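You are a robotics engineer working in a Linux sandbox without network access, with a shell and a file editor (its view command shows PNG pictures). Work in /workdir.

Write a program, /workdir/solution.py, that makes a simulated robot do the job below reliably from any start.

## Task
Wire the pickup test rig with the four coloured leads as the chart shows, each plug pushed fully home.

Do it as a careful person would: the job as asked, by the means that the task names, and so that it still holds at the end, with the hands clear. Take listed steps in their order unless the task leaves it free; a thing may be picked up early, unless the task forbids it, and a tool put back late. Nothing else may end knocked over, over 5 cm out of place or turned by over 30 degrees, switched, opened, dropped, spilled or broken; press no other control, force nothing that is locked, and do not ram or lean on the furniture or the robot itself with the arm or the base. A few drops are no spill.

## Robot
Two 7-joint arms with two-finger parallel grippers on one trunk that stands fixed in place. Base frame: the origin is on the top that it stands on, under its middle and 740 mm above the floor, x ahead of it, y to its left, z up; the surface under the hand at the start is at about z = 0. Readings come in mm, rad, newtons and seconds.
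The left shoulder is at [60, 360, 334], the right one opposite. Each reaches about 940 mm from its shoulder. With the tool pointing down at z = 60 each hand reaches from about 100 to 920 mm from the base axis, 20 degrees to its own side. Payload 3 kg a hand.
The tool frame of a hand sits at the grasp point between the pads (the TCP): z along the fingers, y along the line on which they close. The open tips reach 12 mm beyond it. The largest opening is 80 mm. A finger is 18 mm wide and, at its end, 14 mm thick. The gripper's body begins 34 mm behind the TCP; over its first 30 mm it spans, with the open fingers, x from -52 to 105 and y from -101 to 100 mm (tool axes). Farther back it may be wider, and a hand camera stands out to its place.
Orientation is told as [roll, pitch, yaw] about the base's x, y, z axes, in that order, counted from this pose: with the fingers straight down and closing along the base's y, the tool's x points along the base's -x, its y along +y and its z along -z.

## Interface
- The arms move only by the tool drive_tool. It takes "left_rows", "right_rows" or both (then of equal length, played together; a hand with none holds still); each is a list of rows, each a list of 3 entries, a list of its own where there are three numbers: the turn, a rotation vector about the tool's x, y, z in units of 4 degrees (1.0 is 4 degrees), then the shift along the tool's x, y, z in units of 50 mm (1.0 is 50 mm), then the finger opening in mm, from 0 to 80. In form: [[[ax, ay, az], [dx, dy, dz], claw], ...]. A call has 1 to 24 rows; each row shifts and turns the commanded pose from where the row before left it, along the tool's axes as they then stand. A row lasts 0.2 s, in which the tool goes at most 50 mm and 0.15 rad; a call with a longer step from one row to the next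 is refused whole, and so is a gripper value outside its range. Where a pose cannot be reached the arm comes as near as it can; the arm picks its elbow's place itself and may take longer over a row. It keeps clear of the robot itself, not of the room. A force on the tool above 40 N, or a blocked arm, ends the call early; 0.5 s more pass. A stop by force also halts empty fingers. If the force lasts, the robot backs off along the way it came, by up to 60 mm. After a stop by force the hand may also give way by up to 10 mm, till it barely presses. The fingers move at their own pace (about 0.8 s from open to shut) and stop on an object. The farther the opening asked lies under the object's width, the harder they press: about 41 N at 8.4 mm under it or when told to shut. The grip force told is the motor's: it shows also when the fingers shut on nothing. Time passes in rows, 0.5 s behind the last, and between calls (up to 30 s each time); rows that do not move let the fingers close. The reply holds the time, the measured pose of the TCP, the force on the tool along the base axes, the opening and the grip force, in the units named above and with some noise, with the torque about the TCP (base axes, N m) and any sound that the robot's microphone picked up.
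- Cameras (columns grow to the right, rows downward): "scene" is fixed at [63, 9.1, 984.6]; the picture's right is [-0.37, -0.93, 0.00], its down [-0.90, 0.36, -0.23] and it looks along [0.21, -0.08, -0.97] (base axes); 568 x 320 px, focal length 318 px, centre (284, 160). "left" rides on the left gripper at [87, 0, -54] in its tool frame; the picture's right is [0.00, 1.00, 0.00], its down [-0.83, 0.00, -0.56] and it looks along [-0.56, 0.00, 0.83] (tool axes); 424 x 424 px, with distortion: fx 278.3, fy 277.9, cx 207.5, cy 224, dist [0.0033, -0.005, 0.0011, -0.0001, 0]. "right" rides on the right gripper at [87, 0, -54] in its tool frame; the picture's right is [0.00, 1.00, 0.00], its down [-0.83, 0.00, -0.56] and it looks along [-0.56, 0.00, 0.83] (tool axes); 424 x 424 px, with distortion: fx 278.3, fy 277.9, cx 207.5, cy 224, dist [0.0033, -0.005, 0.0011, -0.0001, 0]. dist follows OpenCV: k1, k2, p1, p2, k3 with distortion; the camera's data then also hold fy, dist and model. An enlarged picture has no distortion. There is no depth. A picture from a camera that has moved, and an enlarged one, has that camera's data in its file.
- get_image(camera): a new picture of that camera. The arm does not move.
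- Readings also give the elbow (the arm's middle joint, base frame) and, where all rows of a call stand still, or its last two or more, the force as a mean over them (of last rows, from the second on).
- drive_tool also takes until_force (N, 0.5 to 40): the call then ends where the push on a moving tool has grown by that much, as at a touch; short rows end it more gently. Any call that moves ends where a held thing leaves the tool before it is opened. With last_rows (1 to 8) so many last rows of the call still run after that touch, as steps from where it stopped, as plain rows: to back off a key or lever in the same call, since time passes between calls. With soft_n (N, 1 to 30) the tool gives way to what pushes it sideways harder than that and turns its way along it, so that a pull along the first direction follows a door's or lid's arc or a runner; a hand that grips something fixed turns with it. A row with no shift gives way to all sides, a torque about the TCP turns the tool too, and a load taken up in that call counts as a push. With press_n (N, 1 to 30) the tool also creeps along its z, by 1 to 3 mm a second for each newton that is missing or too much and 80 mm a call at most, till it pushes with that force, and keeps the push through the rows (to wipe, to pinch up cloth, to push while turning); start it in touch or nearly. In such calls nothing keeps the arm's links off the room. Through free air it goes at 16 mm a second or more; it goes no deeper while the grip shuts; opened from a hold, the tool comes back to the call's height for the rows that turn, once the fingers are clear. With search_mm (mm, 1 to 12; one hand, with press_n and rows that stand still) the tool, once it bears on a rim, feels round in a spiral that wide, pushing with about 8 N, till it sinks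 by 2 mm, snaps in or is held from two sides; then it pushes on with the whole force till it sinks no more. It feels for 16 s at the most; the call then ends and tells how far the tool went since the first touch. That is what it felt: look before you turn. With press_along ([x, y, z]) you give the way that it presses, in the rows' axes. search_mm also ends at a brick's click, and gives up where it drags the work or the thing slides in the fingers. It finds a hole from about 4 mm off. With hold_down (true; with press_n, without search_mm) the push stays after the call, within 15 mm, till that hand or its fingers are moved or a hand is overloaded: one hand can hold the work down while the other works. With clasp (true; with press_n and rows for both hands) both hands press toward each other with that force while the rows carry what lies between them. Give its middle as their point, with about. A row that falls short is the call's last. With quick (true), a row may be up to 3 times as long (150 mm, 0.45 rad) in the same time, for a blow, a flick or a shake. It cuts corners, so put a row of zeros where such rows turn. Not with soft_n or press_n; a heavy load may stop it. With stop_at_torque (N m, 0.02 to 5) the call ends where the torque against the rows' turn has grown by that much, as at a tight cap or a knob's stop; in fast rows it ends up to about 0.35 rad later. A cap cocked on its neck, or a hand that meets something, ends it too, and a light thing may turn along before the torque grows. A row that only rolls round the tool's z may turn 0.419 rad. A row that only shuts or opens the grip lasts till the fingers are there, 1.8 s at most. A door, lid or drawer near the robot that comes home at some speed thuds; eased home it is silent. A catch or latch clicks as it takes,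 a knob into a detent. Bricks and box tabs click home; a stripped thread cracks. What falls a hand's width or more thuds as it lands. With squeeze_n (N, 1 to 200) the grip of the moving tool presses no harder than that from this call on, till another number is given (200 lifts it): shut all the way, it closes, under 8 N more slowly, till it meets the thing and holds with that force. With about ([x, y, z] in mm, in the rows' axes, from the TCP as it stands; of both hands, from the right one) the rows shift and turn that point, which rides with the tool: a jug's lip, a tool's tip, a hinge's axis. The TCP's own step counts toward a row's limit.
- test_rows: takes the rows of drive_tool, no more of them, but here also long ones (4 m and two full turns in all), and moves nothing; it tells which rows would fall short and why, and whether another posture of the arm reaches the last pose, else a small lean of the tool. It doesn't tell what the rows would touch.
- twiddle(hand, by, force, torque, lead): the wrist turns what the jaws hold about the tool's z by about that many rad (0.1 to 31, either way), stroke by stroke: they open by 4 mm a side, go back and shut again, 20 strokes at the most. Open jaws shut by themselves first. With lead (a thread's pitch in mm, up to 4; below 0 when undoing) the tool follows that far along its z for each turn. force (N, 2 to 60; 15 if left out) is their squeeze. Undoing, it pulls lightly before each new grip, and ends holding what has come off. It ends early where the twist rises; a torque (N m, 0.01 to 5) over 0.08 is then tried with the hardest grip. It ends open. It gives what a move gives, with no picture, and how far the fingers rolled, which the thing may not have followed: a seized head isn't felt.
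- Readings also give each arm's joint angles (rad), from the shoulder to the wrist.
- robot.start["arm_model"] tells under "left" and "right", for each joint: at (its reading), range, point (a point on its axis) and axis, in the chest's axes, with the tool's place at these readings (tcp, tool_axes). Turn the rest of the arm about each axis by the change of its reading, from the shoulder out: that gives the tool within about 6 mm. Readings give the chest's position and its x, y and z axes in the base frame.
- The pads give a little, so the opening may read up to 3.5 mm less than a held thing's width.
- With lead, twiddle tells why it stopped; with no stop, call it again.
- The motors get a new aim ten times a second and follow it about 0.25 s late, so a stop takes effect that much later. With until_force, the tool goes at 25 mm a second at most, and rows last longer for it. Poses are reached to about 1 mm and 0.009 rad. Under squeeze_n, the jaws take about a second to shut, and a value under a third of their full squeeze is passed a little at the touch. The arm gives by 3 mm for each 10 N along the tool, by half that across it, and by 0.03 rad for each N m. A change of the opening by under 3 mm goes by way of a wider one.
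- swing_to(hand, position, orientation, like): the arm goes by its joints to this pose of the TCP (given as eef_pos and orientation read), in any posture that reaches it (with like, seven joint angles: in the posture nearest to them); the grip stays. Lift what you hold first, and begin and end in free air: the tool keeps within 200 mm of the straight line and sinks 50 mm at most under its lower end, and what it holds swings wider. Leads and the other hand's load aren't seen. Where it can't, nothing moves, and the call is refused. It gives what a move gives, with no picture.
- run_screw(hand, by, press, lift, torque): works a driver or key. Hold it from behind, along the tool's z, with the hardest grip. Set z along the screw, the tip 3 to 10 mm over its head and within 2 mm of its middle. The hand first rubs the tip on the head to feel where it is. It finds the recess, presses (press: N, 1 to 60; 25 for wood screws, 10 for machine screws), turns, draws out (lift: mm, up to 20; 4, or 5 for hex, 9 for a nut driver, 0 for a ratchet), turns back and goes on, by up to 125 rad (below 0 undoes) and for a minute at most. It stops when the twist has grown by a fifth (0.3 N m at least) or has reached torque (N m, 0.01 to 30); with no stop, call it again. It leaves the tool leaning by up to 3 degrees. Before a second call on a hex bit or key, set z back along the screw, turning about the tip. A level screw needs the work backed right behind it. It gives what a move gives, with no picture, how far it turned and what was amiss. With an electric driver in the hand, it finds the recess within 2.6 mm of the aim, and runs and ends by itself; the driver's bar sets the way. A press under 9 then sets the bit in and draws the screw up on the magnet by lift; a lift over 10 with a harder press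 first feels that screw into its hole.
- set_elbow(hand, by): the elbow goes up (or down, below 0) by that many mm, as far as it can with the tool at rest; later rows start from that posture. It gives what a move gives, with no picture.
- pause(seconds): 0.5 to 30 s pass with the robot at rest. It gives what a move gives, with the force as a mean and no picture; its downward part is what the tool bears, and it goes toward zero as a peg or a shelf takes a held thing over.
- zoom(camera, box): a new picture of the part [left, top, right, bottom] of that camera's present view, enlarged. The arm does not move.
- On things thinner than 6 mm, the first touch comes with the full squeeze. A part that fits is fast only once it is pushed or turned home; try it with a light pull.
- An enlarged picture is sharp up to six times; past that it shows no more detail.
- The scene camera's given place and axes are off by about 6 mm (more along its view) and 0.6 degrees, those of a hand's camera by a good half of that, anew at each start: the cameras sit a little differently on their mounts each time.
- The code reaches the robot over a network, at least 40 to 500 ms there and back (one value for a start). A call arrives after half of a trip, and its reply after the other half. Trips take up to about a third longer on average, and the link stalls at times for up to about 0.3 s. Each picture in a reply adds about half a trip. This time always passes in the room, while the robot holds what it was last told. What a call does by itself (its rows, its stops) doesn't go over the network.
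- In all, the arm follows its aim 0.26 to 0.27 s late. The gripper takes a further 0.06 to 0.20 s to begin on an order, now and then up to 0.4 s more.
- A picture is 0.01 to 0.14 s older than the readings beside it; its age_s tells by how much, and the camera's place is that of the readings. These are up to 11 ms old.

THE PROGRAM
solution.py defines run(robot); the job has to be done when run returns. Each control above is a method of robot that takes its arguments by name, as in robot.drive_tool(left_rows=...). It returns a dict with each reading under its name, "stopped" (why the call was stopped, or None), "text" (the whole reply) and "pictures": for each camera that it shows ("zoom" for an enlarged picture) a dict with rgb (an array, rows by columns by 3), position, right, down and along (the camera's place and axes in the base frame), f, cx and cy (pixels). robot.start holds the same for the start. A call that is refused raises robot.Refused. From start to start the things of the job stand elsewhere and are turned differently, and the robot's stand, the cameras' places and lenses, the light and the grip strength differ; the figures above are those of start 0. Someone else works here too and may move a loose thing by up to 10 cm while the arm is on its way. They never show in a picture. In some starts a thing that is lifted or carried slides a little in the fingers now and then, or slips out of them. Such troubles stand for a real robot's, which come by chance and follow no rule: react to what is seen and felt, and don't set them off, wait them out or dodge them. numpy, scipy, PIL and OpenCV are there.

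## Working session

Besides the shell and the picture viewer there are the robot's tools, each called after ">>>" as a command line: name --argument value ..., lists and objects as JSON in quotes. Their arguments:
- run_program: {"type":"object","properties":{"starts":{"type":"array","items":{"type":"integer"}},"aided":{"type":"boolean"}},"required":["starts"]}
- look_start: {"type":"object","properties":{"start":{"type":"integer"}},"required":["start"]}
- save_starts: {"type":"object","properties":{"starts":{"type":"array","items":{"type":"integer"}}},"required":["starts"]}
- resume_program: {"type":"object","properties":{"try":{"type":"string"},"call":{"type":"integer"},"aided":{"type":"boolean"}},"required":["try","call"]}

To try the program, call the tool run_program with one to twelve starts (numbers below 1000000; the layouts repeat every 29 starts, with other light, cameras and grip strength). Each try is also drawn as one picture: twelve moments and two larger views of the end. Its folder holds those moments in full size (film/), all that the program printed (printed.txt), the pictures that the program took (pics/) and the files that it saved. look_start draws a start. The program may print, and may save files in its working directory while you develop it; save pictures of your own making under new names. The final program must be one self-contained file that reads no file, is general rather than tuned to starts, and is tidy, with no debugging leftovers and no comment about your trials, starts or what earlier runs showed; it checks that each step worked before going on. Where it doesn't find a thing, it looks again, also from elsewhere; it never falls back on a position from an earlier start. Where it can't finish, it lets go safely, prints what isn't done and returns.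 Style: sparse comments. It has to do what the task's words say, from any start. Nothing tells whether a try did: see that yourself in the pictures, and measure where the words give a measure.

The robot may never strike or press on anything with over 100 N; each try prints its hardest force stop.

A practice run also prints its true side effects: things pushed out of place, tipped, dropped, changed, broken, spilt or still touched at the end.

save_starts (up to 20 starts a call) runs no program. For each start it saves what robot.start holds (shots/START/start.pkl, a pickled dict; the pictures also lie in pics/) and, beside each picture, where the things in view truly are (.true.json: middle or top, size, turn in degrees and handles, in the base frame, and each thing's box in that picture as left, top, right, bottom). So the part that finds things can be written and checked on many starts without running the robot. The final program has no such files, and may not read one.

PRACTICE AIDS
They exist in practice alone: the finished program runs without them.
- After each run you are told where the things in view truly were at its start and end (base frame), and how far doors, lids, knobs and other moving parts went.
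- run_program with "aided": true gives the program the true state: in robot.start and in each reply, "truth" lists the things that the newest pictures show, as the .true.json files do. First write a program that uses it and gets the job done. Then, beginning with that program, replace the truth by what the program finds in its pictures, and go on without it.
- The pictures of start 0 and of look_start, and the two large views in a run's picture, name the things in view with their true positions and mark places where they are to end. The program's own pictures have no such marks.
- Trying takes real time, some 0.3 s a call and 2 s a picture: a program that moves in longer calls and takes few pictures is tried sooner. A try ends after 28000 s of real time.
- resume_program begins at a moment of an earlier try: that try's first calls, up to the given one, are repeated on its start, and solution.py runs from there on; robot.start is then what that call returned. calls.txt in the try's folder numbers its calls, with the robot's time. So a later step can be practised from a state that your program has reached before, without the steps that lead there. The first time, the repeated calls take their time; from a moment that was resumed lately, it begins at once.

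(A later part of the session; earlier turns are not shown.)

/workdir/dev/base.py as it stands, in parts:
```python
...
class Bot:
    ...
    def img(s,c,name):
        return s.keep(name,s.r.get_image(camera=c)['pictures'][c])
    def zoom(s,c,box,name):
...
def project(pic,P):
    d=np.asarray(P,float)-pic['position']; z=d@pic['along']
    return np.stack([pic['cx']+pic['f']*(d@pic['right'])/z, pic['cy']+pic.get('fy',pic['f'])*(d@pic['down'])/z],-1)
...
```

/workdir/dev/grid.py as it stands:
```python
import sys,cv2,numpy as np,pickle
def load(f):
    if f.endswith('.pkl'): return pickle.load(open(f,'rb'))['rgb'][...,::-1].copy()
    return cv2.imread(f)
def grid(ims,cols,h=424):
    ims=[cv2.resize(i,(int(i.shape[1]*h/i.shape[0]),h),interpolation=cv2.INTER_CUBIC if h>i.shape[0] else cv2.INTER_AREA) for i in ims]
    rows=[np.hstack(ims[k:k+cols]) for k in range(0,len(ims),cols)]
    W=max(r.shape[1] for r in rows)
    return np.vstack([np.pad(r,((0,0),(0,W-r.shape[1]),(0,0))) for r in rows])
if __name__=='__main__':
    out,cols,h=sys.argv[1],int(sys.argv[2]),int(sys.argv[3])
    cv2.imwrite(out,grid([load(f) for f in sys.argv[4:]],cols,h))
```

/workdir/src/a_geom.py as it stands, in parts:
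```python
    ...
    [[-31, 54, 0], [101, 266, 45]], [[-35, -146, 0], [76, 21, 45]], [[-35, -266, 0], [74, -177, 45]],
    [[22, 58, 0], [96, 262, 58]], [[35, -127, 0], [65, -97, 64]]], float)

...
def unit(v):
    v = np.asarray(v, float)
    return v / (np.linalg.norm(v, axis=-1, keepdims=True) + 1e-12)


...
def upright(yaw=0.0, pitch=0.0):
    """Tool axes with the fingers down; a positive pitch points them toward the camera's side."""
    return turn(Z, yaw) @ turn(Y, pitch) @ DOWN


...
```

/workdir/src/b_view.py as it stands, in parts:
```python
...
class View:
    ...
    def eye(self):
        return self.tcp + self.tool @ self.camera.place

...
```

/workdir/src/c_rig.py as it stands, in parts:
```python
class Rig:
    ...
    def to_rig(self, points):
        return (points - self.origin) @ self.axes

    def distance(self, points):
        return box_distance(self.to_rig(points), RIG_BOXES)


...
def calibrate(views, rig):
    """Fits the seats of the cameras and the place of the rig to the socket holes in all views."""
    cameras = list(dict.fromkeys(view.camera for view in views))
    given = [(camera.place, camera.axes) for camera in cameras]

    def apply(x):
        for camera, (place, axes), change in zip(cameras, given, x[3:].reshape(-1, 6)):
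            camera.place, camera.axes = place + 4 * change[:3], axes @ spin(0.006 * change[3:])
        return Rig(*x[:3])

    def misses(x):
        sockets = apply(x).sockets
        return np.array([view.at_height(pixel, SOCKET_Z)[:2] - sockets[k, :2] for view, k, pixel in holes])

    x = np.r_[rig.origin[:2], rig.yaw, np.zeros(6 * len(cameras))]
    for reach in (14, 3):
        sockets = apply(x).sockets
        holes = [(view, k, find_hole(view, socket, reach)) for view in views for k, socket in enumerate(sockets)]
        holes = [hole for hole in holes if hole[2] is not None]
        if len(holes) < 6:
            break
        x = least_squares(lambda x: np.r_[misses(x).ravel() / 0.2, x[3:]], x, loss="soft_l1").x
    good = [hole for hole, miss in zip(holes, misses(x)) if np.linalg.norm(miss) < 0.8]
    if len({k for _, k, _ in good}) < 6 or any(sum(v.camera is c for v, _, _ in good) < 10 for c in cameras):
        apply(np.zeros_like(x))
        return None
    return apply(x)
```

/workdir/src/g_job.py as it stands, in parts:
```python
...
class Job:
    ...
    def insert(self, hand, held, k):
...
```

```bash
cd /workdir && grep -n -i "fore\|blocked\|struck\|stopped\|touch" runs/012_start0/log.txt | sed -e 's/joints allow a turn[^]]*]//' | cut -c1-420 | head -20; cat runs/012_start0/printed.txt | head -30
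```

```text
5:  4   9.5      . r 14  [ 421.8 -331.1  493.5] F [ 0.4 -0.6  0.7] g 79.8 q [ 0.4 -0.6 -0.2  2.2 -0.1  1.5 -1.6] right  the right forearm leant on something, up to 29 N stops so far: 1 stopped in row 14 (right hand): the arm was blocked (forearm on something outside); the commanded pose is now the measured one
41: 49  85.8      . l 5 {'until_force': 4} [ 322.2 -203.9   13.7] F [0.  0.1 1.2] g 19.4 q [ 0.7  0.8  0.4  1.9 -0.6  0.6 -0.3] left  stops so far: 1 stopped in row 5 (left hand): the force on the tool changed by as much as was asked; the commanded pose now lies on the row's line, as far along as the tool got
68: 82 128.0      . r 10 {'until_force': 6} [ 410.  -290.1   86.6] F [ 1.7 -0.5  0.5] g 13.3 q [-0.4  0.2  0.5  2.6 -0.   0.8  0.2] right  stops so far: 1 stopped in row 8 (right hand): the force on the tool changed by as much as was asked; the commanded pose now lies on the row's line, as far along as the tool got
114:131 200.8      . r 10 {'until_force': 6} [ 409.8 -289.1  107.8] F [-4.8 -2.5  2.2] g 12.6 q [-0.4  0.1  0.5  2.6  0.   0.8  0.2] right  stops so far: 1 stopped in row 2 (right hand): the force on the tool changed by as much as was asked; the commanded pose now lies on the row's line, as far along as the tool got
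115:132 209.5      . r 10 {'press_n': 15, 'search_mm': 6} [ 406.9 -288.5  100.8] F [ 0.1 -0.6  0.3] g 12.6 q [-0.4  0.1  0.5  2.6  0.   0.8  0.2] right  the right tool went since the first touch: [-3.1, 0.4, -6.9] heard: snap stops so far: 1 stopped in row 10 (right hand): it sank and bears again, or is held from two sides; the commanded pose is now the measured one
137:153 245.4      . r 5 {'until_force': 4} [311.3 -10.1  13.5] F [-0.5 -0.1  0.9] g 20.3 q [ 0.3  0.5  0.5  2.5 -1.1  0.3  0.5] right  stops so far: 1 stopped in row 5 (right hand): the force on the tool changed by as much as was asked; the commanded pose now lies on the row's line, as far along as the tool got
142:156 251.2      . r 12  [283.3  43.3 165.9] F [-0.3 -0.3 -0.5] g 4.8 q [-0.7  0.9  1.4  2.8  0.  -0.  -0.8] right  the right forearm leant on something, up to 75 N hardest press of base, trunk or arm so far: 43 N stops so far: 2 stopped in row 12 (right hand): the arm was blocked (forearm on something outside); the commanded pose is now the measured one
143:156 251.2 !! hand_over the right hand was stopped: stopped in row 12 (right hand): the arm was blocked (forearm on something outside); the commanded pose is now the measured one
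144:156 251.2 !! wire the right hand was stopped: stopped in row 12 (right hand): the arm was blocked (forearm on something outside); the commanded pose is now the measured one
147:159 255.0      . r 12  [285.5  46.2 181.7] F [ 0.4 -0.1 -0.4] g 30.1 q [-0.7  0.8  1.5  2.8  0.   0.  -0.8] right  the right forearm leant on something, up to 110 N hardest press of base, trunk or arm so far: 43 N stops so far: 3 stopped in row 2 (right hand): the arm was blocked; the commanded pose is now the measured one
161:172 281.4      . r 5 {'until_force': 4} [270.9  -0.7  12.3] F [ 0.7 -1.  -0.6] g 19.6 q [ 0.5  0.5  0.4  2.5 -0.9  0.2  0.5] right  hardest press of base, trunk or arm so far: 43 N stops so far: 3 stopped in row 5 (right hand): the force on the tool changed by as much as was asked; the commanded pose now lies on the row's line, as far along as the tool got
185:199 313.4      . l 10 {'until_force': 6} [410.4  90.6  97. ] F [ 1.4 -0.3  2.3] g 12.8 q [0.2 0.3 0.4 2.4 0.1 0.8 0.5] left  hardest press of base, trunk or arm so far: 43 N stops so far: 3 stopped in row 5 (left hand): the force on the tool changed by as much as was asked; the commanded pose now lies on the row's line, as far along as the tool got
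186:200 318.8      . l 10 {'press_n': 15, 'search_mm': 6} [413.9  90.4  68.5] F [1.3 0.7 0.8] g 12.8 q [0.2 0.4 0.4 2.3 0.1 0.8 0.5] left  the left tool went since the first touch: [3.5, -0.3, -28.3] heard: snap hardest press of base, trunk or arm so far: 43 N stops so far: 3 stopped in row 10 (left hand): it sank and bears again, or is held from two sides; the commanded pose is now the measured one
244:256 415.0      . r 10 {'until_force': 6} [411.3 -67.   85.9] F [3.8 1.6 0.5] g 13.0 q [0.2 0.4 0.4 2.3 0.1 0.8 0.5] right  hardest press of base, trunk or arm so far: 43 N stops so far: 3 stopped in row 8 (right hand): the force on the tool changed by as much as was asked; the commanded pose now lies on the row's line, as far along as the tool got
263:271 441.3      . r 5 {'until_force': 4} [202.2 -62.8  12.4] F [ 0.2 -1.   1.2] g 19.9 q [ 0.7  0.4  0.1  2.8 -1.1  0.1 -0.1] right  hardest press of base, trunk or arm so far: 43 N stops so far: 3 stopped in row 5 (right hand): the force on the tool changed by as much as was asked; the commanded pose now lies on the row's line, as far along as the tool got
290:304 479.2      . l 10 {'until_force': 6} [410.  150.7  96.2] F [1.5 0.7 0.1] g 12.9 q [0.1 0.2 0.4 2.5 0.1 0.8 0.4] left  hardest press of base, trunk or arm so far: 43 N stops so far: 3 stopped in row 5 (left hand): the force on the tool changed by as much as was asked; the commanded pose now lies on the row's line, as far along as the tool got
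291:305 484.8      . l 10 {'press_n': 15, 'search_mm': 6} [412.6 150.3  67.7] F [0.2 0.  1. ] g 12.9 q [0.1 0.3 0.4 2.4 0.1 0.8 0.4] left  the left tool went since the first touch: [1.7, -0.3, -18.7] heard: snap hardest press of base, trunk or arm so far: 43 N stops so far: 3 stopped in row 10 (left hand): it sank and bears again, or is held from two sides; the commanded pose is now the measured one
white the plug did not go in
white the plug did not go in
yellow the right hand was stopped: stopped in row 12 (right hand): the arm was blocked (forearm on something outside); the commanded pose is now the measured one
blue the left hand fell short
blue the plug did not go in
red no plug can be taken
```

View /workdir/runs/012_start0/film.png

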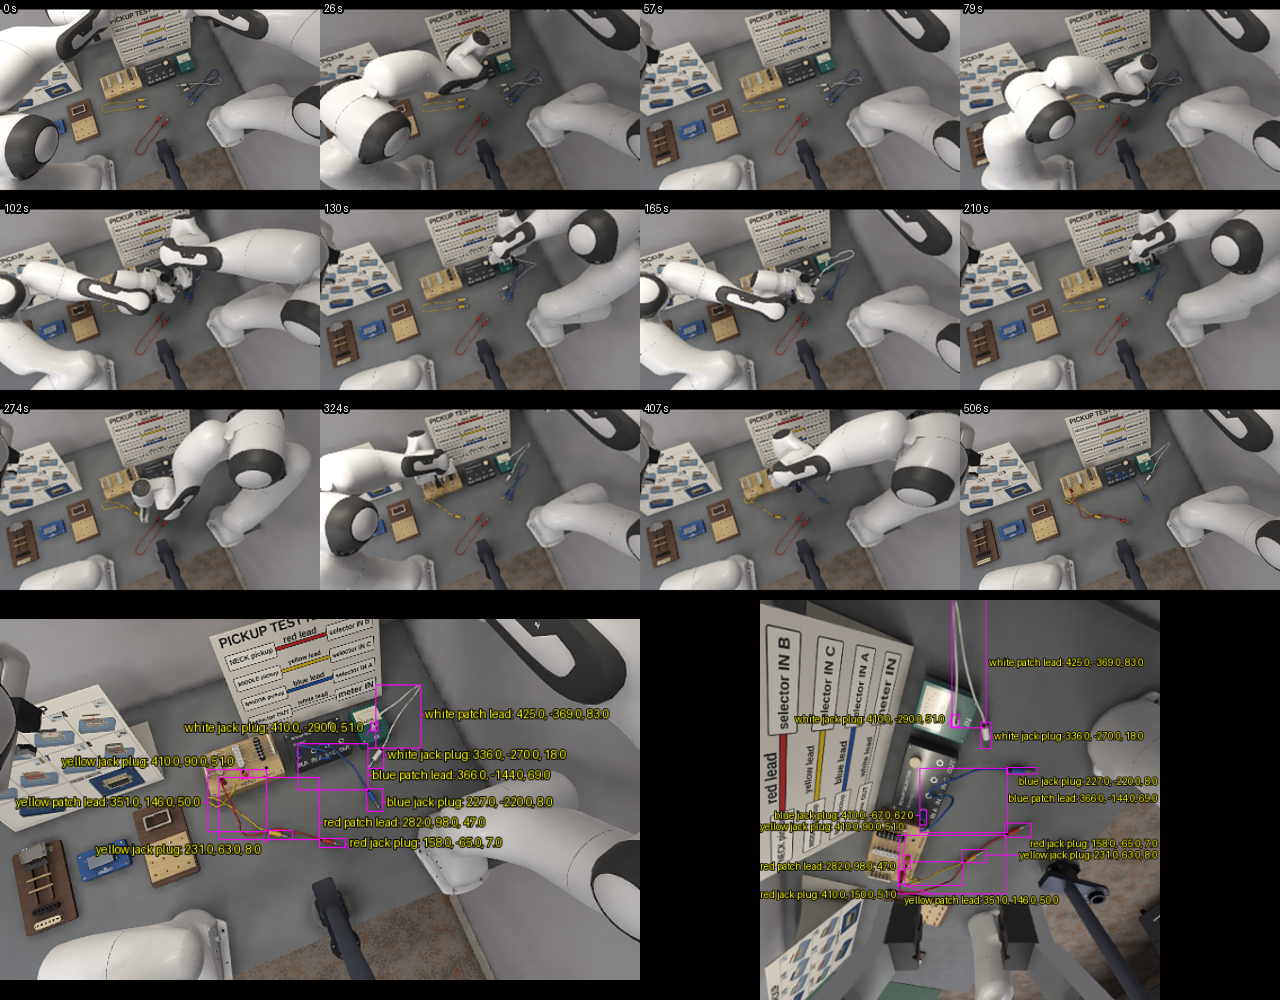

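```bash
cd /workdir && cat > dev/t10.py <<'E'
import sys,pickle,numpy as np,cv2
sys.path.insert(0,'dev')
from base import *
out=[]
for s in (0,3,5,7,8,13,16,21):
    st=pickle.load(open(f'shots/{s}/start.pkl','rb')); p=st['pictures']['scene']
    x,y=np.meshgrid(np.arange(800,-100,-2.5),np.arange(-200,-800,-2.5),indexing='ij')
    uv=project(p,np.stack([x,y,0*x],-1)).astype(np.float32)
    im=cv2.remap(p['rgb'],uv,None,cv2.INTER_CUBIC); im=np.clip(im*1.5,0,255).astype(np.uint8)
    for yy in (-500,-550,-600): cv2.line(im,(int((-200-yy)/2.5),0),(int((-200-yy)/2.5),20),(255,0,0),1)
    for xx in (750,700,500): cv2.line(im,(0,int((800-xx)/2.5)),(15,int((800-xx)/2.5)),(255,0,0),1)
    cv2.putText(im,str(s),(5,350),0,0.6,(255,255,0),1); out.append(im)
cv2.imwrite('v/wall.png',np.vstack([np.hstack(out[:4]),np.hstack(out[4:])])[...,::-1])
E
python3 dev/t10.py; grep look runs/012_start0/log.txt | grep -v survey | head -24; ls runs/012_start0/pics | grep png | tr '\n' ' '
```

```text
 39  61.6    look left find_plugs x2.4
 40  61.6    look right find_plugs x2.1
 44  79.2    look left pick x2.4
 54  92.1    look left hand_over x1.0
 57  95.2    look right hand_over x1.0
 71 117.1    look right insert x1.0
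 72 117.1    look left insert x6.0
 81 125.8    look right insert x1.0
 88 137.3    look left find_plugs x2.4
 89 137.3    look right find_plugs x2.1
 93 153.7    look left pick x2.4
102 165.1    look left hand_over x1.0
105 168.3    look right hand_over x1.0
119 190.2    look right insert x1.0
120 190.2    look left insert x6.0
130 199.7    look right insert x1.0
138 219.2    look left find_plugs x2.4
139 219.2    look right find_plugs x2.1
143 234.3    look right pick x2.3
162 259.6    look left find_plugs x2.4
163 259.6    look right find_plugs x2.1
167 274.7    look right pick x2.4
177 287.2    look right hand_over x1.0
180 290.8    look left hand_over x1.0
000_left.png 000_right.png 000_scene.png 010_zoom.png 014_zoom.png 017_zoom.png 021_zoom.png 024_zoom.png 029_zoom.png 033_zoom.png 036_zoom.png 040_zoom.png 043_zoom.png 048_zoom.png 049_zoom.png 055_zoom.png 067_zoom.png 070_zoom.png 088_zoom.png 089_zoom.png 099_zoom.png 108_zoom.png 109_zoom.png 114_zoom.png 125_zoom.png 128_zoom.png 144_zoom.png 145_zoom.png 156_zoom.png 165_zoom.png 166_zoom.png 171_zoom.png 192_zoom.png 193_zoom.png 198_zoom.png 208_zoom.png 212_zoom.png 227_zoom.png 228_zoom.png 231_zoom.png 242_zoom.png 243_zoom.png 251_zoom.png 252_zoom.png 257_zoom.png 266_zoom.png 270_zoom.png 287_zoom.png 288_zoom.png 293_zoom.png 301_zoom.png 302_zoom.png 307_zoom.png 315_zoom.png 318_zoom.png 332_zoom.png 333_zoom.png 343_zoom.png 354_zoom.png 355_zoom.png 
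```

View /workdir/v/wall.png

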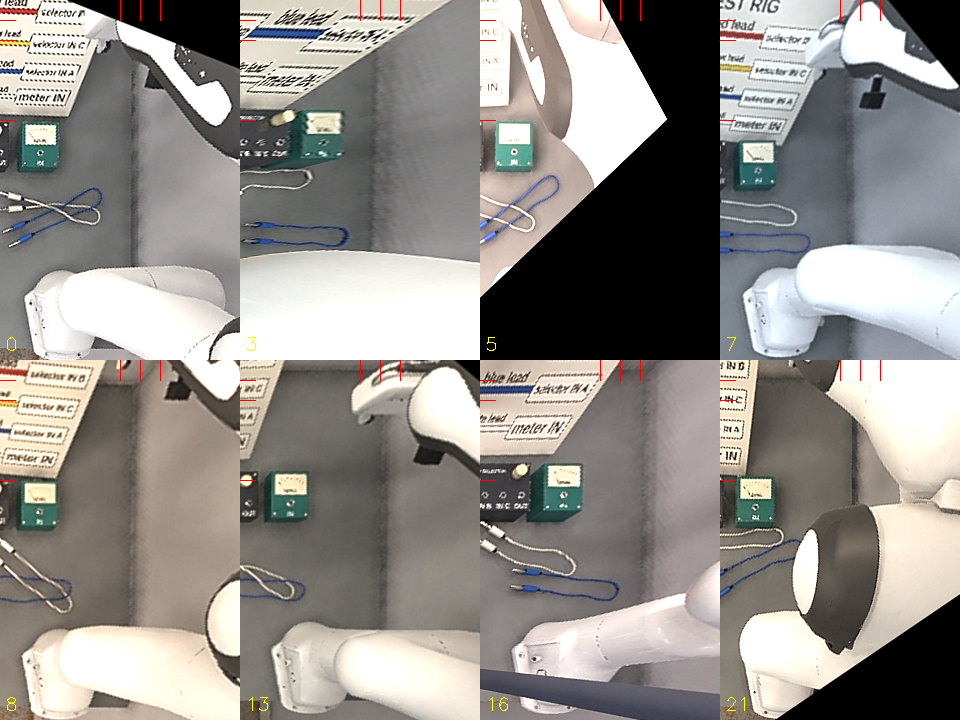

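```bash
cd /workdir && cat > dev/t10.py <<'E'
import sys,pickle,numpy as np,cv2
sys.path.insert(0,'dev')
from base import *
out=[]
for s in range(30):
    st=pickle.load(open(f'shots/{s}/start.pkl','rb')); p=st['pictures']['scene']
    x,y=np.meshgrid(np.arange(760,150,-3.),np.arange(-400,-700,-3.),indexing='ij')
    uv=project(p,np.stack([x,y,0*x],-1)).astype(np.float32)
    im=cv2.remap(p['rgb'],uv,None,cv2.INTER_CUBIC); im=np.clip(im*1.3,0,255).astype(np.uint8)
    for yy in (-535,): 
        for r in (0,95,190): cv2.line(im,(int((-400-yy)/3),r),(int((-400-yy)/3),r+12),(255,0,0),1)
    cv2.putText(im,str(s),(2,198),0,0.5,(255,255,0),1); im[:,-1]=0; out.append(im)
cv2.imwrite('v/wall.png',np.vstack([np.hstack(out[i:i+10]) for i in (0,10,20)])[...,::-1])
E
python3 dev/t10.py; cd runs/012_start0/pics; python3 ../../../dev/grid.py ../../../v/held.png 3 400 067_zoom.png 070_zoom.png 088_zoom.png 089_zoom.png 099_zoom.png 055_zoom.png
```

```text
(no output)
```

View /workdir/v/wall.png

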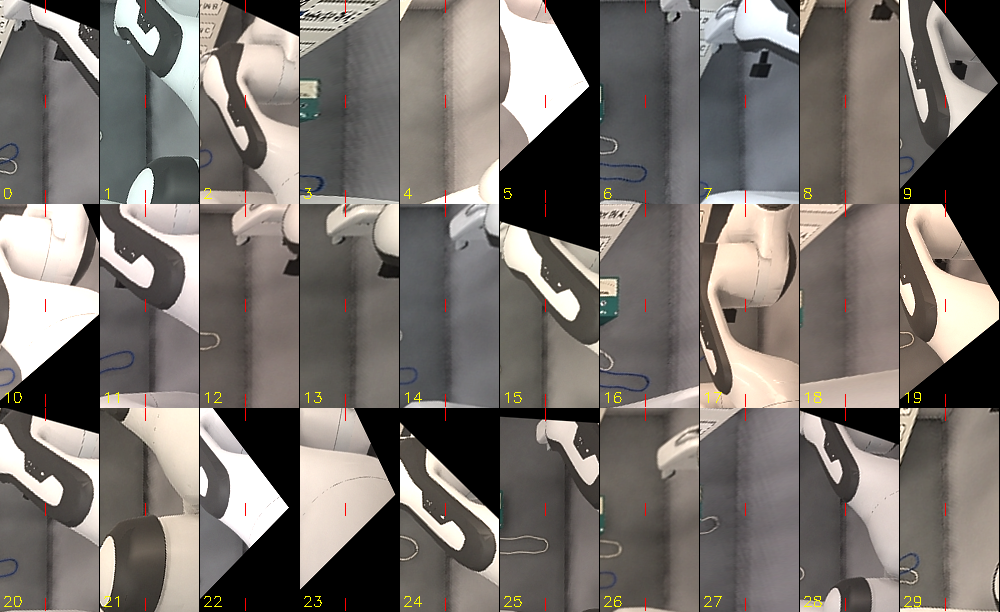

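View /workdir/v/held.png

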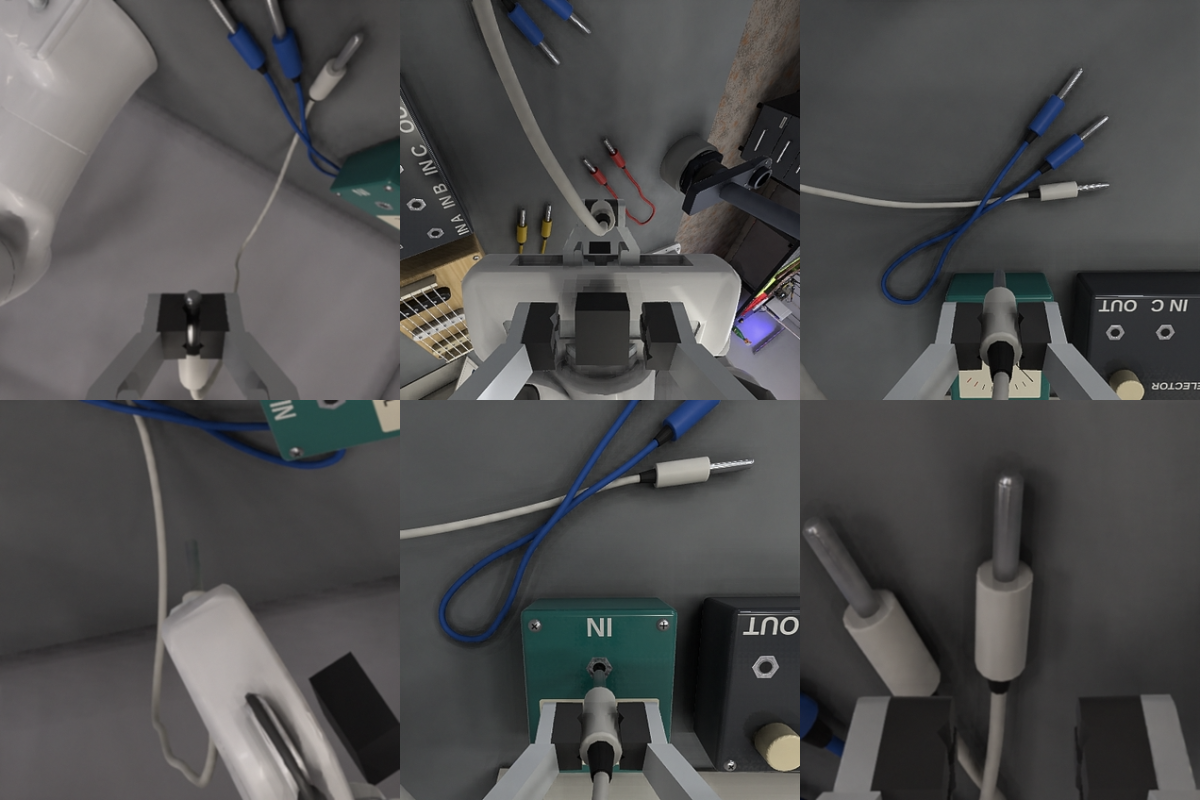

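```bash
cd /workdir && python3 - <<'E'
import json,pickle,glob
t=json.load(open(glob.glob('shots/0/pics/*scene.true.json')[0]))
T=t.get('things',t) if isinstance(t,dict) else t
for x in T:
    if 'plug' in x['name'] or 'lead' in x['name']: print(x)
print([x['name'] for x in T])
d=pickle.load(open('runs/012_start0/dbg.pkl','rb'))
for v in d['views'][12:20]: print(v['n'],v['tag'],v['truth'])
E
cat runs/012_start0/calls.txt | sed -n 40,60p | cut -c1-200; cat dev/t7.py
```

```text
{'name': 'red patch lead', 'centre': [102.0, 62.0, 3.0], 'corners': [[43.0, 124.0, 2.0], [138.0, -35.0, 7.0], [172.0, -14.0, 7.0], [68.0, 143.0, 2.0]], 'top_z': 7.0, 'box': [240, 200, 288, 258]}
{'name': 'red jack plug', 'centre': [156.0, -63.0, 7.0], 'size': [14.0, 14.0, 72.0], 'yaw': -141.0, 'tilt': 90, 'foot_top_z': [0.0, 14.0], 'box': [286, 189, 302, 208]}
{'name': 'red jack plug', 'centre': [190.0, -42.0, 7.0], 'size': [14.0, 14.0, 72.0], 'yaw': 9.0, 'tilt': 90, 'foot_top_z': [0.0, 14.0], 'box': [276, 182, 291, 201]}
{'name': 'yellow patch lead', 'centre': [330.0, 149.0, 3.0], 'corners': [[287.0, 55.0, 7.0], [326.0, 45.0, 7.0], [364.0, 229.0, 2.0], [332.0, 235.0, 2.0]], 'top_z': 7.0, 'box': [181, 161, 243, 183]}
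{'name': 'yellow jack plug', 'centre': [279.0, 22.0, 7.0], 'size': [14.0, 14.0, 72.0], 'yaw': 173.0, 'tilt': 90, 'foot_top_z': [0.0, 14.0], 'box': [243, 170, 266, 175]}
{'name': 'yellow jack plug', 'centre': [318.0, 12.0, 7.0], 'size': [14.0, 14.0, 72.0], 'yaw': 179.0, 'tilt': 90, 'foot_top_z': [0.0, 14.0], 'box': [242, 157, 264, 163]}
{'name': 'blue patch lead', 'centre': [281.0, -370.0, 5.0], 'corners': [[222.0, -286.0, 7.0], [309.0, -455.0, 6.0], [337.0, -441.0, 2.0], [252.0, -270.0, 7.0]], 'top_z': 7.0, 'box': [343, 106, 388, 154]}
{'name': 'blue jack plug', 'centre': [206.0, -256.0, 7.0], 'size': [14.0, 14.0, 72.0], 'yaw': 28.0, 'tilt': 90, 'foot_top_z': [-1.0, 15.0], 'box': [338, 153, 353, 171]}
{'name': 'blue jack plug', 'centre': [238.0, -239.0, 7.0], 'size': [14.0, 14.0, 72.0], 'yaw': 24.0, 'tilt': 90, 'foot_top_z': [-1.0, 15.0], 'box': [328, 147, 344, 163]}
{'name': 'white patch lead', 'centre': [283.0, -360.0, 6.0], 'corners': [[251.0, -444.0, 3.0], [277.0, -451.0, 2.0], [308.0, -260.0, 7.0], [287.0, -263.0, 7.0]], 'top_z': 11.0, 'box': [334, 120, 393, 138]}
{'name': 'white jack plug', 'centre': [283.0, -230.0, 8.0], 'size': [14.0, 14.0, 72.0], 'yaw': 172.0, 'tilt': 92, 'foot_top_z': [-1.0, 17.0], 'box': [318, 138, 338, 148]}
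{'name': 'white jack plug', 'centre': [316.0, -227.0, 7.0], 'size': [14.0, 14.0, 72.0], 'yaw': 161.0, 'tilt': 90, 'foot_top_z': [0.0, 14.0], 'box': [312, 131, 334, 136]}
['red patch lead', 'red jack plug', 'red jack plug', 'yellow patch lead', 'yellow jack plug', 'yellow jack plug', 'blue patch lead', 'blue jack plug', 'blue jack plug', 'white patch lead', 'white jack plug', 'white jack plug', 'wiring chart']
44 pick [('red', [156.0, -63.0, 7.0], 90), ('red', [190.0, -42.0, 7.0], 90), ('yellow', [279.0, 22.0, 7.0], 90), ('yellow', [318.0, 12.0, 7.0], 90), ('blue', [206.0, -256.0, 7.0], 90), ('blue', [238.0, -239.0, 7.0], 90), ('white', [283.0, -230.0, 8.0], 92), ('white', [316.0, -227.0, 7.0], 90)]
54 hand_over [('red', [156.0, -63.0, 7.0], 90), ('red', [190.0, -42.0, 7.0], 90), ('yellow', [279.0, 22.0, 7.0], 90), ('yellow', [318.0, 12.0, 7.0], 90), ('blue', [225.0, -243.0, 7.0], 90), ('blue', [256.0, -226.0, 7.0], 90), ('white', [295.0, -228.0, 7.0], 90), ('white', [289.0, -162.0, 188.0], 44)]
57 hand_over [('red', [156.0, -63.0, 7.0], 90), ('red', [190.0, -42.0, 7.0], 90), ('yellow', [279.0, 22.0, 7.0], 90), ('yellow', [318.0, 12.0, 7.0], 90), ('blue', [225.0, -243.0, 7.0], 90), ('blue', [256.0, -226.0, 7.0], 90), ('white', [295.0, -228.0, 7.0], 90), ('white', [289.0, -162.0, 188.0], 44)]
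71 insert [('red', [156.0, -63.0, 7.0], 90), ('red', [190.0, -42.0, 7.0], 90), ('yellow', [279.0, 22.0, 7.0], 90), ('yellow', [318.0, 12.0, 7.0], 90), ('blue', [224.0, -244.0, 7.0], 90), ('blue', [255.0, -226.0, 7.0], 90), ('white', [294.0, -228.0, 7.0], 90), ('white', [327.0, -291.0, 140.0], 2)]
72 insert [('red', [156.0, -63.0, 7.0], 90), ('red', [190.0, -42.0, 7.0], 90), ('yellow', [279.0, 22.0, 7.0], 90), ('yellow', [318.0, 12.0, 7.0], 90), ('blue', [224.0, -244.0, 7.0], 90), ('blue', [255.0, -226.0, 7.0], 90), ('white', [294.0, -228.0, 7.0], 90), ('white', [327.0, -291.0, 140.0], 2)]
81 insert [('red', [156.0, -63.0, 7.0], 90), ('red', [190.0, -42.0, 7.0], 90), ('yellow', [279.0, 22.0, 7.0], 90), ('yellow', [318.0, 12.0, 7.0], 90), ('blue', [224.0, -244.0, 7.0], 90), ('blue', [255.0, -226.0, 7.0], 90), ('white', [294.0, -228.0, 7.0], 90), ('white', [408.0, -290.0, 89.0], 2)]
88 find_plugs [('red', [156.0, -63.0, 7.0], 90), ('red', [190.0, -42.0, 7.0], 90), ('yellow', [279.0, 22.0, 7.0], 90), ('yellow', [318.0, 12.0, 7.0], 90), ('blue', [225.0, -243.0, 7.0], 90), ('blue', [256.0, -225.0, 7.0], 90), ('white', [292.0, -228.0, 7.0], 90), ('white', [410.0, -290.0, 59.0], 1)]
89 find_plugs [('red', [156.0, -63.0, 7.0], 90), ('red', [190.0, -42.0, 7.0], 90), ('yellow', [279.0, 22.0, 7.0], 90), ('yellow', [318.0, 12.0, 7.0], 90), ('blue', [225.0, -243.0, 7.0], 90), ('blue', [256.0, -225.0, 7.0], 90), ('white', [292.0, -228.0, 7.0], 90), ('white', [410.0, -290.0, 59.0], 1)]
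40 61.8 s zoom
41 74.0 s test_rows
42 78.2 s drive_tool
43 79.2 s pause
44 79.3 s zoom
45 81.0 s drive_tool
46 82.1 s pause
47 82.9 s drive_tool
48 83.9 s pause
49 85.8 s drive_tool
50 86.6 s drive_tool
51 87.8 s drive_tool
52 91.0 s drive_tool
53 92.1 s pause
54 92.1 s zoom
55 94.2 s drive_tool
56 95.2 s pause
57 95.3 s zoom
58 96.5 s drive_tool
59 97.6 s pause
60 98.4 s drive_tool
import sys,pickle,time,json,glob
exec(''.join(open('src/'+f).read() for f in('a_geom.py','b_view.py','c_rig.py','d_plug.py')))
sys.path.insert(0,'dev'); from grid import grid
np.set_printoptions(precision=1,suppress=True,linewidth=170)
def truth(s):
    out={}
    for f in glob.glob(f'shots/{s}/pics/*.true.json'):
        for t in json.load(open(f))['things']:
            if 'plug' in t['name']: out[tuple(t['centre'])]=t['name'].split()[0]
    return out
ims=[]
for s in (0,5,7,8,13,16,17,21,25,26):
    V={}; t0=time.time()
    for h in('left','right'):
        ps=[pickle.load(open(f'runs/010_start{s}/{h}{n}.pkl','rb')) for n in ('1','2','3','4')]
        cam=Camera(ps[0],ps[0]['tcp'],ps[0]['R']); V[h]=[View(p,cam,[(p['tcp'],p['R'],80)]) for p in ps]
        cam.grey=np.median(V[h][0].sample(V[h][0].rgb,level_grid(np.arange(150.,330,2),np.arange(-250.,150,2),0)).reshape(-1,3),0)
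    rig=find_rig(V['left'][0]); t1=time.time(); rig=calibrate(V['left']+V['right'],rig); t2=time.time()
    print(s,rig.origin,round(rig.yaw,2),'t %.1f %.1f'%(t1-t0,t2-t1))
    T=truth(s)
    for h in V:
        v=V[h][0]; im=v.rgb[...,::-1].copy(); line='   '
        for c in('blue','white'):
            for p in lying_plugs(v,c,lambda g:rig.to_rig(g)[...,0]<-30):
                e=min([p.middle-k for k,n in T.items() if n==c] or [np.full(3,99)],key=np.linalg.norm)
                line+='%s %.2f %s '%(c[0],p.score,e[:2] if np.linalg.norm(e)<15 else '?')
                a,b=v.project(np.array([p.at(TAIL),p.at(TIP)])).astype(int); cv2.arrowedLine(im,a,b,(0,255,0),1)
        print(line,'t %.1f'%(time.time()-t2)); t2=time.time(); ims.append(im[:320])
cv2.imwrite('v/p1.png',grid(ims[1::2],4,320))
```

```bash
cd /workdir && cat > src/e_arm.py <<'E'


ROOM_Y = 522.0
POST = np.array([[10, 0, z, 28] for z in range(100, 900, 40)] + [[10, 0, 10, 55], [45, 0, 75, 38]], float)


def apply(matrices, vectors):
    return (matrices @ vectors[..., None])[..., 0]


def angle_about(axis, u, v):
    return np.arctan2(np.cross(u, v) @ axis, (u * v).sum(-1) - (u @ axis) * (v @ axis))


def two_turns(first, second, u, v, sign):
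    """The angles about two perpendicular axes, the second one turned first, that take u to v."""
    a, b = v @ first, u @ second
    rest = (u * u).sum(-1) - a ** 2 - b ** 2
    middle = np.column_stack([a, b, sign * np.sqrt(np.where(rest < 0, np.nan, rest))])
    middle = middle @ [first, second, np.cross(first, second)]
    return angle_about(first, middle, v), angle_about(second, u, middle)


def ball_gaps(these, those):
    apart = np.linalg.norm(these[..., None, :3] - those[..., None, :, :3], axis=-1)
    return (apart - these[..., None, 3] - those[..., None, :, 3]).min((-1, -2))


class Arm:
    """Where the joints put the links, and which joint angles give a pose of the tool."""

    def __init__(self, reading, name):
        model, chest = reading["arm_model"][name], np.array(reading["chest axes"])
        self.zero = np.array(model["at"])
        self.low, self.high = np.array(model["range"]).T
        self.points, self.tcp = (reading["chest position"] + np.array(model[k]) @ chest for k in ("point", "tcp"))
        self.axes, self.tool = unit(np.array(model["axis"]) @ chest), (np.array(model["tool_axes"]) @ chest).T

    def turned(self, joint, angles):
        cross, angles = np.cross(np.eye(3), self.axes[joint]), angles[:, None, None]
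        return np.eye(3) + np.sin(angles) * cross + (1 - np.cos(angles)) * (cross @ cross)

    def chain(self, q):
        """Joint points, joint axes, TCP and tool axes for rows of joint angles."""
        rotation, origin = np.tile(np.eye(3), (len(q), 1, 1)), np.zeros((len(q), 3))
        points, axes = [], []
        for joint, angles in enumerate((q - self.zero).T):
            points.append(origin + rotation @ self.points[joint])
            axes.append(rotation @ self.axes[joint])
            rotation = rotation @ self.turned(joint, angles)
            origin = points[-1] - rotation @ self.points[joint]
        return points, axes, origin + rotation @ self.tcp, rotation @ self.tool

    def postures(self, tcp, tool):
        """The elbow-up postures for a pose, one for each small step of the last joint."""
        shoulder, elbow, wrist, flange = self.points[[0, 3, 4, 6]]
        t7 = np.linspace(self.low[6], self.high[6], 160) - self.zero[6]
        whole = tool @ self.tool.T
        r6 = whole @ self.turned(6, -t7)
        reach = shoulder - tcp - whole @ (flange - self.tcp) - r6 @ (wrist - flange)
        fore, upper = wrist - elbow, shoulder - elbow
        cosine = (fore @ fore + upper @ upper - (reach ** 2).sum(1)) / (2 * np.sqrt((fore @ fore) * (upper @ upper)))
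        bend = angle_about(self.axes[3], fore, upper)
        t4 = bend - np.sign(bend) * np.arccos(np.where(abs(cosine) > 1, np.nan, cosine))
        found = []
        for wrist_sign, shoulder_sign in itertools.product((1, -1), repeat=2):
            t5, t6 = two_turns(*self.axes[4:6], apply(r6.transpose(0, 2, 1), reach),
                               self.turned(3, -t4) @ upper - fore, wrist_sign)
            r3 = r6 @ self.turned(5, -t6) @ self.turned(4, -t5) @ self.turned(3, -t4)
            t1, t2 = two_turns(*self.axes[:2], np.tile(self.axes[2], (len(t7), 1)), r3 @ self.axes[2], shoulder_sign)
            t3 = angle_about(self.axes[2], self.axes[3], self.turned(1, -t2) @ self.turned(0, -t1) @ r3 @ self.axes[3])
            found.append(np.column_stack([t1, t2, t3, t4, t5, t6, t7]))
        q = (np.vstack(found) + self.zero - self.low) % (2 * np.pi) + self.low
        return q[((q > self.low + 0.05) & (q < self.high - 0.05)).all(1) & (abs(q[:, 2]) < 1.3)]

    def strain(self, q):
        """A cost for postures with the elbow or forearm twisted, the wrist straight or a joint near its end."""
        ends = np.maximum(0.3 - np.minimum(q - self.low, self.high - q), 0)
        return (2 * q[:, 2] ** 2 + 0.5 * q[:, 4] ** 2 + 60 * (ends ** 2).sum(1)
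                + 6 * np.maximum(0.5 - q[:, 5], 0) ** 2)

    def balls(self, q):
        """The arm as balls (x, y, z, radius): eight from the base to the upper arm, seven on to the wrist, the hand."""
        p, axis, tcp, tool = self.chain(q)
        balls = [(p[0] * [1, 1, 0.1] - 35 * X, 115), (p[0] * [1, 1, 0.35], 72), (p[0] * [1, 1, 0.65], 72)]
        balls += [(p[0] + d * axis[1], 62) for d in (-68, 68)] + [(p[0] + t * (p[2] - p[0]), 62) for t in (.3, .6, .85)]
        forearm = axis[4] * np.sign(((p[3] - p[4]) * axis[4]).sum(1, keepdims=True))
        balls += [(p[3] + d * axis[3], 58) for d in (-55, 55)] + [(p[4] + d * forearm, 62) for d in (300, 200, 100)]
        balls += [(p[4] + d * axis[5], 55) for d in (-50, 50)]
        balls += [(tcp + tool @ place, r) for place, r in (
            ([0, 0, -207], 55), ([0, 0, -140], 48), ([0, -72, -66], 34), ([0, 72, -66], 34), ([-15, 0, -66], 38),
            ([94, 0, -67], 22), ([0, 0, -10], 24))]
        return np.stack([np.column_stack([place, np.full(len(q), r)]) for place, r in balls], 1)

    def clearance(self, q, others, rig):
        """The least gap to the room, to the arm's own upper parts and to other balls."""
        balls = self.balls(q)
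        places, radii = balls[:, 8:, :3], balls[:, 8:, 3]
        room = np.minimum(ROOM_Y - abs(places[..., 1]), places[..., 2] + 25)
        if rig:
            room = np.minimum(room, rig.distance(places) + 25)
            back = (CHART_FOOT - rig.to_rig(places)[..., 0]) * 0.85 + places[..., 2] * 0.52
            room = np.minimum(room, np.maximum(back, places[..., 2] - CHART_TOP))
        return np.min([(room - radii).min(1), ball_gaps(balls[:, 15:], balls[:, :8]), ball_gaps(balls[:, 5:], others)], 0)
E
sed -i 's/^    \[\[22, 58, 0\], \[96, 262, 58\]\], \[\[35, -127, 0\], \[65, -97, 64\]\]\], float)/&\nCHART_FOOT, CHART_TOP = 85.0, 285.0/' src/a_geom.py
git mv 2>/dev/null; mv src/e_hand.py src/f_hand.py; mv src/f_grasp.py src/g_grasp.py; mv src/g_job.py src/h_job.py; sed -i 's/def apply(x):/def place(x):/; s/= apply(x)/= place(x)/; s/apply(np.zeros_like(x))/place(np.zeros_like(x))/; s/return apply(x)/return place(x)/; s/for camera, (place, axes), change/for camera, (seat, axes), change/; s/= place + 4 \* change/= seat + 4 * change/' src/c_rig.py
cat > dev/lib.py <<'E'
import sys,pickle,time,json,glob,os
exec(''.join(open(f).read() for f in sorted(glob.glob('/workdir/src/*.py'))))
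sys.path.insert(0,'/workdir/dev'); from grid import grid
np.set_printoptions(precision=2,suppress=True,linewidth=190)
def start(s): return pickle.load(open(f'/workdir/shots/{s}/start.pkl','rb'))
E
cat > dev/t11.py <<'E'
exec(open('dev/lib.py').read())
st=start(0); rig=Rig(410,-70,0)
for h in('left','right'):
    a=Arm(st,h); s=1 if h=='left' else -1
    for p,R in (([420,330*s,500],upright(-110*s)),([320,-204,14],upright(-95)),([202,-63,13],upright(60)),([410,-290,70],upright(0,22)),([410,150,70],upright(0,22)),([246,-204,14],upright(-90))):
        t=time.time(); Q=a.postures(np.array(p,float),R); t1=time.time()
        if not len(Q): print(h,p,'none'); continue
        c=a.strain(Q); k=c.argmin(); _,_,tcp,tool=a.chain(Q)
        o=Arm(st,'right' if s>0 else 'left').balls(np.array([[.08,-.6,0,2.2,0,1.5,-1.85]]))[0]
        t2=time.time(); cl=a.clearance(Q,np.vstack([o,POST]),rig)
        print(h,p,len(Q),Q[k],'c %.2f'%c[k],'err %.2f'%abs(tcp-p).max(),'clear %.0f'%cl[k],'t %.1f %.1f ms'%((t1-t)*1e3,(time.time()-t2)*1e3))
a=Arm(st,'right')
for q in ([0.4,-0.6,-0.2,2.2,-0.1,1.5,-1.6],[-.7,.9,1.4,2.8,0,0,-.8],[0.08,-.6,0,2.2,0,1.5,-1.85],[0.1,0.4,0.8,2.6,-0.8,0.4,0.3],[-0.4,0.2,0.5,2.6,0,.8,.2],[-.3,-.3,.6,2.8,.3,1,0],[0,0,.6,2.8,-.6,.3,-1.6]):
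    b=a.balls(np.array([q]))[0]; print(q,(b[8:,1]-b[8:,3]).min().round(), (b[:8,1]-b[:8,3]).min().round())
E
python3 dev/t11.py
```

```text
left [420, 330, 500] 71 [ 0.06 -0.61  0.02  2.22  0.01  1.53 -1.85] c 0.00 err 0.03 clear 44 t 10.5 10.6 ms
left [320, -204, 14] 40 [ 1.13  0.73  0.    1.9  -0.01  0.52 -0.52] c 0.00 err 0.05 clear 25 t 10.3 6.2 ms
left [202, -63, 13] 35 [ 1.71  0.49 -0.34  2.48  0.68  0.25  1.79] c 0.85 err 0.05 clear -3 t 10.1 4.7 ms
left [410, -290, 70] 19 [0.96 1.1  0.07 1.   0.27 1.27 0.89] c 0.05 err 0.05 clear 35 t 10.4 3.7 ms
left [410, 150, 70] 42 [0.47 0.29 0.02 2.45 0.25 0.76 0.28] c 0.03 err 0.05 clear 29 t 10.5 5.5 ms
left [246, -204, 14] 42 [ 1.27  0.68 -0.02  2.01  0.02  0.46 -0.34] c 0.01 err 0.05 clear 25 t 10.1 5.5 ms
right [420, -330, 500] 71 [ 0.06 -0.61  0.02  2.22  0.01  1.53 -1.85] c 0.00 err 0.03 clear 44 t 10.0 9.2 ms
right [320, -204, 14] 126 [ 1.17  0.36 -0.31  2.78  1.43  0.11  1.1 ] c 2.23 err 0.05 clear 25 t 9.8 16.7 ms
right [202, -63, 13] 105 [ 0.61  0.37  0.25  2.75 -1.2   0.09  1.  ] c 1.84 err 0.04 clear 24 t 10.3 11.9 ms
right [410, -290, 70] 40 [0.15 0.2  0.03 2.6  0.09 0.73 0.1 ] c 0.01 err 0.04 clear 35 t 10.1 6.6 ms
right [410, 150, 70] 34 [0.88 0.7  0.02 1.72 0.34 0.99 0.67] c 0.06 err 0.04 clear 29 t 10.5 4.4 ms
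right [246, -204, 14] 117 [ 0.12  0.33  0.21  2.84 -1.9   0.07 -2.5 ] c 3.60 err 0.04 clear 25 t 10.1 14.6 ms
[0.4, -0.6, -0.2, 2.2, -0.1, 1.5, -1.6] -530.0 -485.0
[-0.7, 0.9, 1.4, 2.8, 0, 0, -0.8] -550.0 -557.0
[0.08, -0.6, 0, 2.2, 0, 1.5, -1.85] -482.0 -490.0
[0.1, 0.4, 0.8, 2.6, -0.8, 0.4, 0.3] -376.0 -490.0
[-0.4, 0.2, 0.5, 2.6, 0, 0.8, 0.2] -488.0 -485.0
[-0.3, -0.3, 0.6, 2.8, 0.3, 1, 0] -417.0 -487.0
[0, 0, 0.6, 2.8, -0.6, 0.3, -1.6] -417.0 -490.0
```

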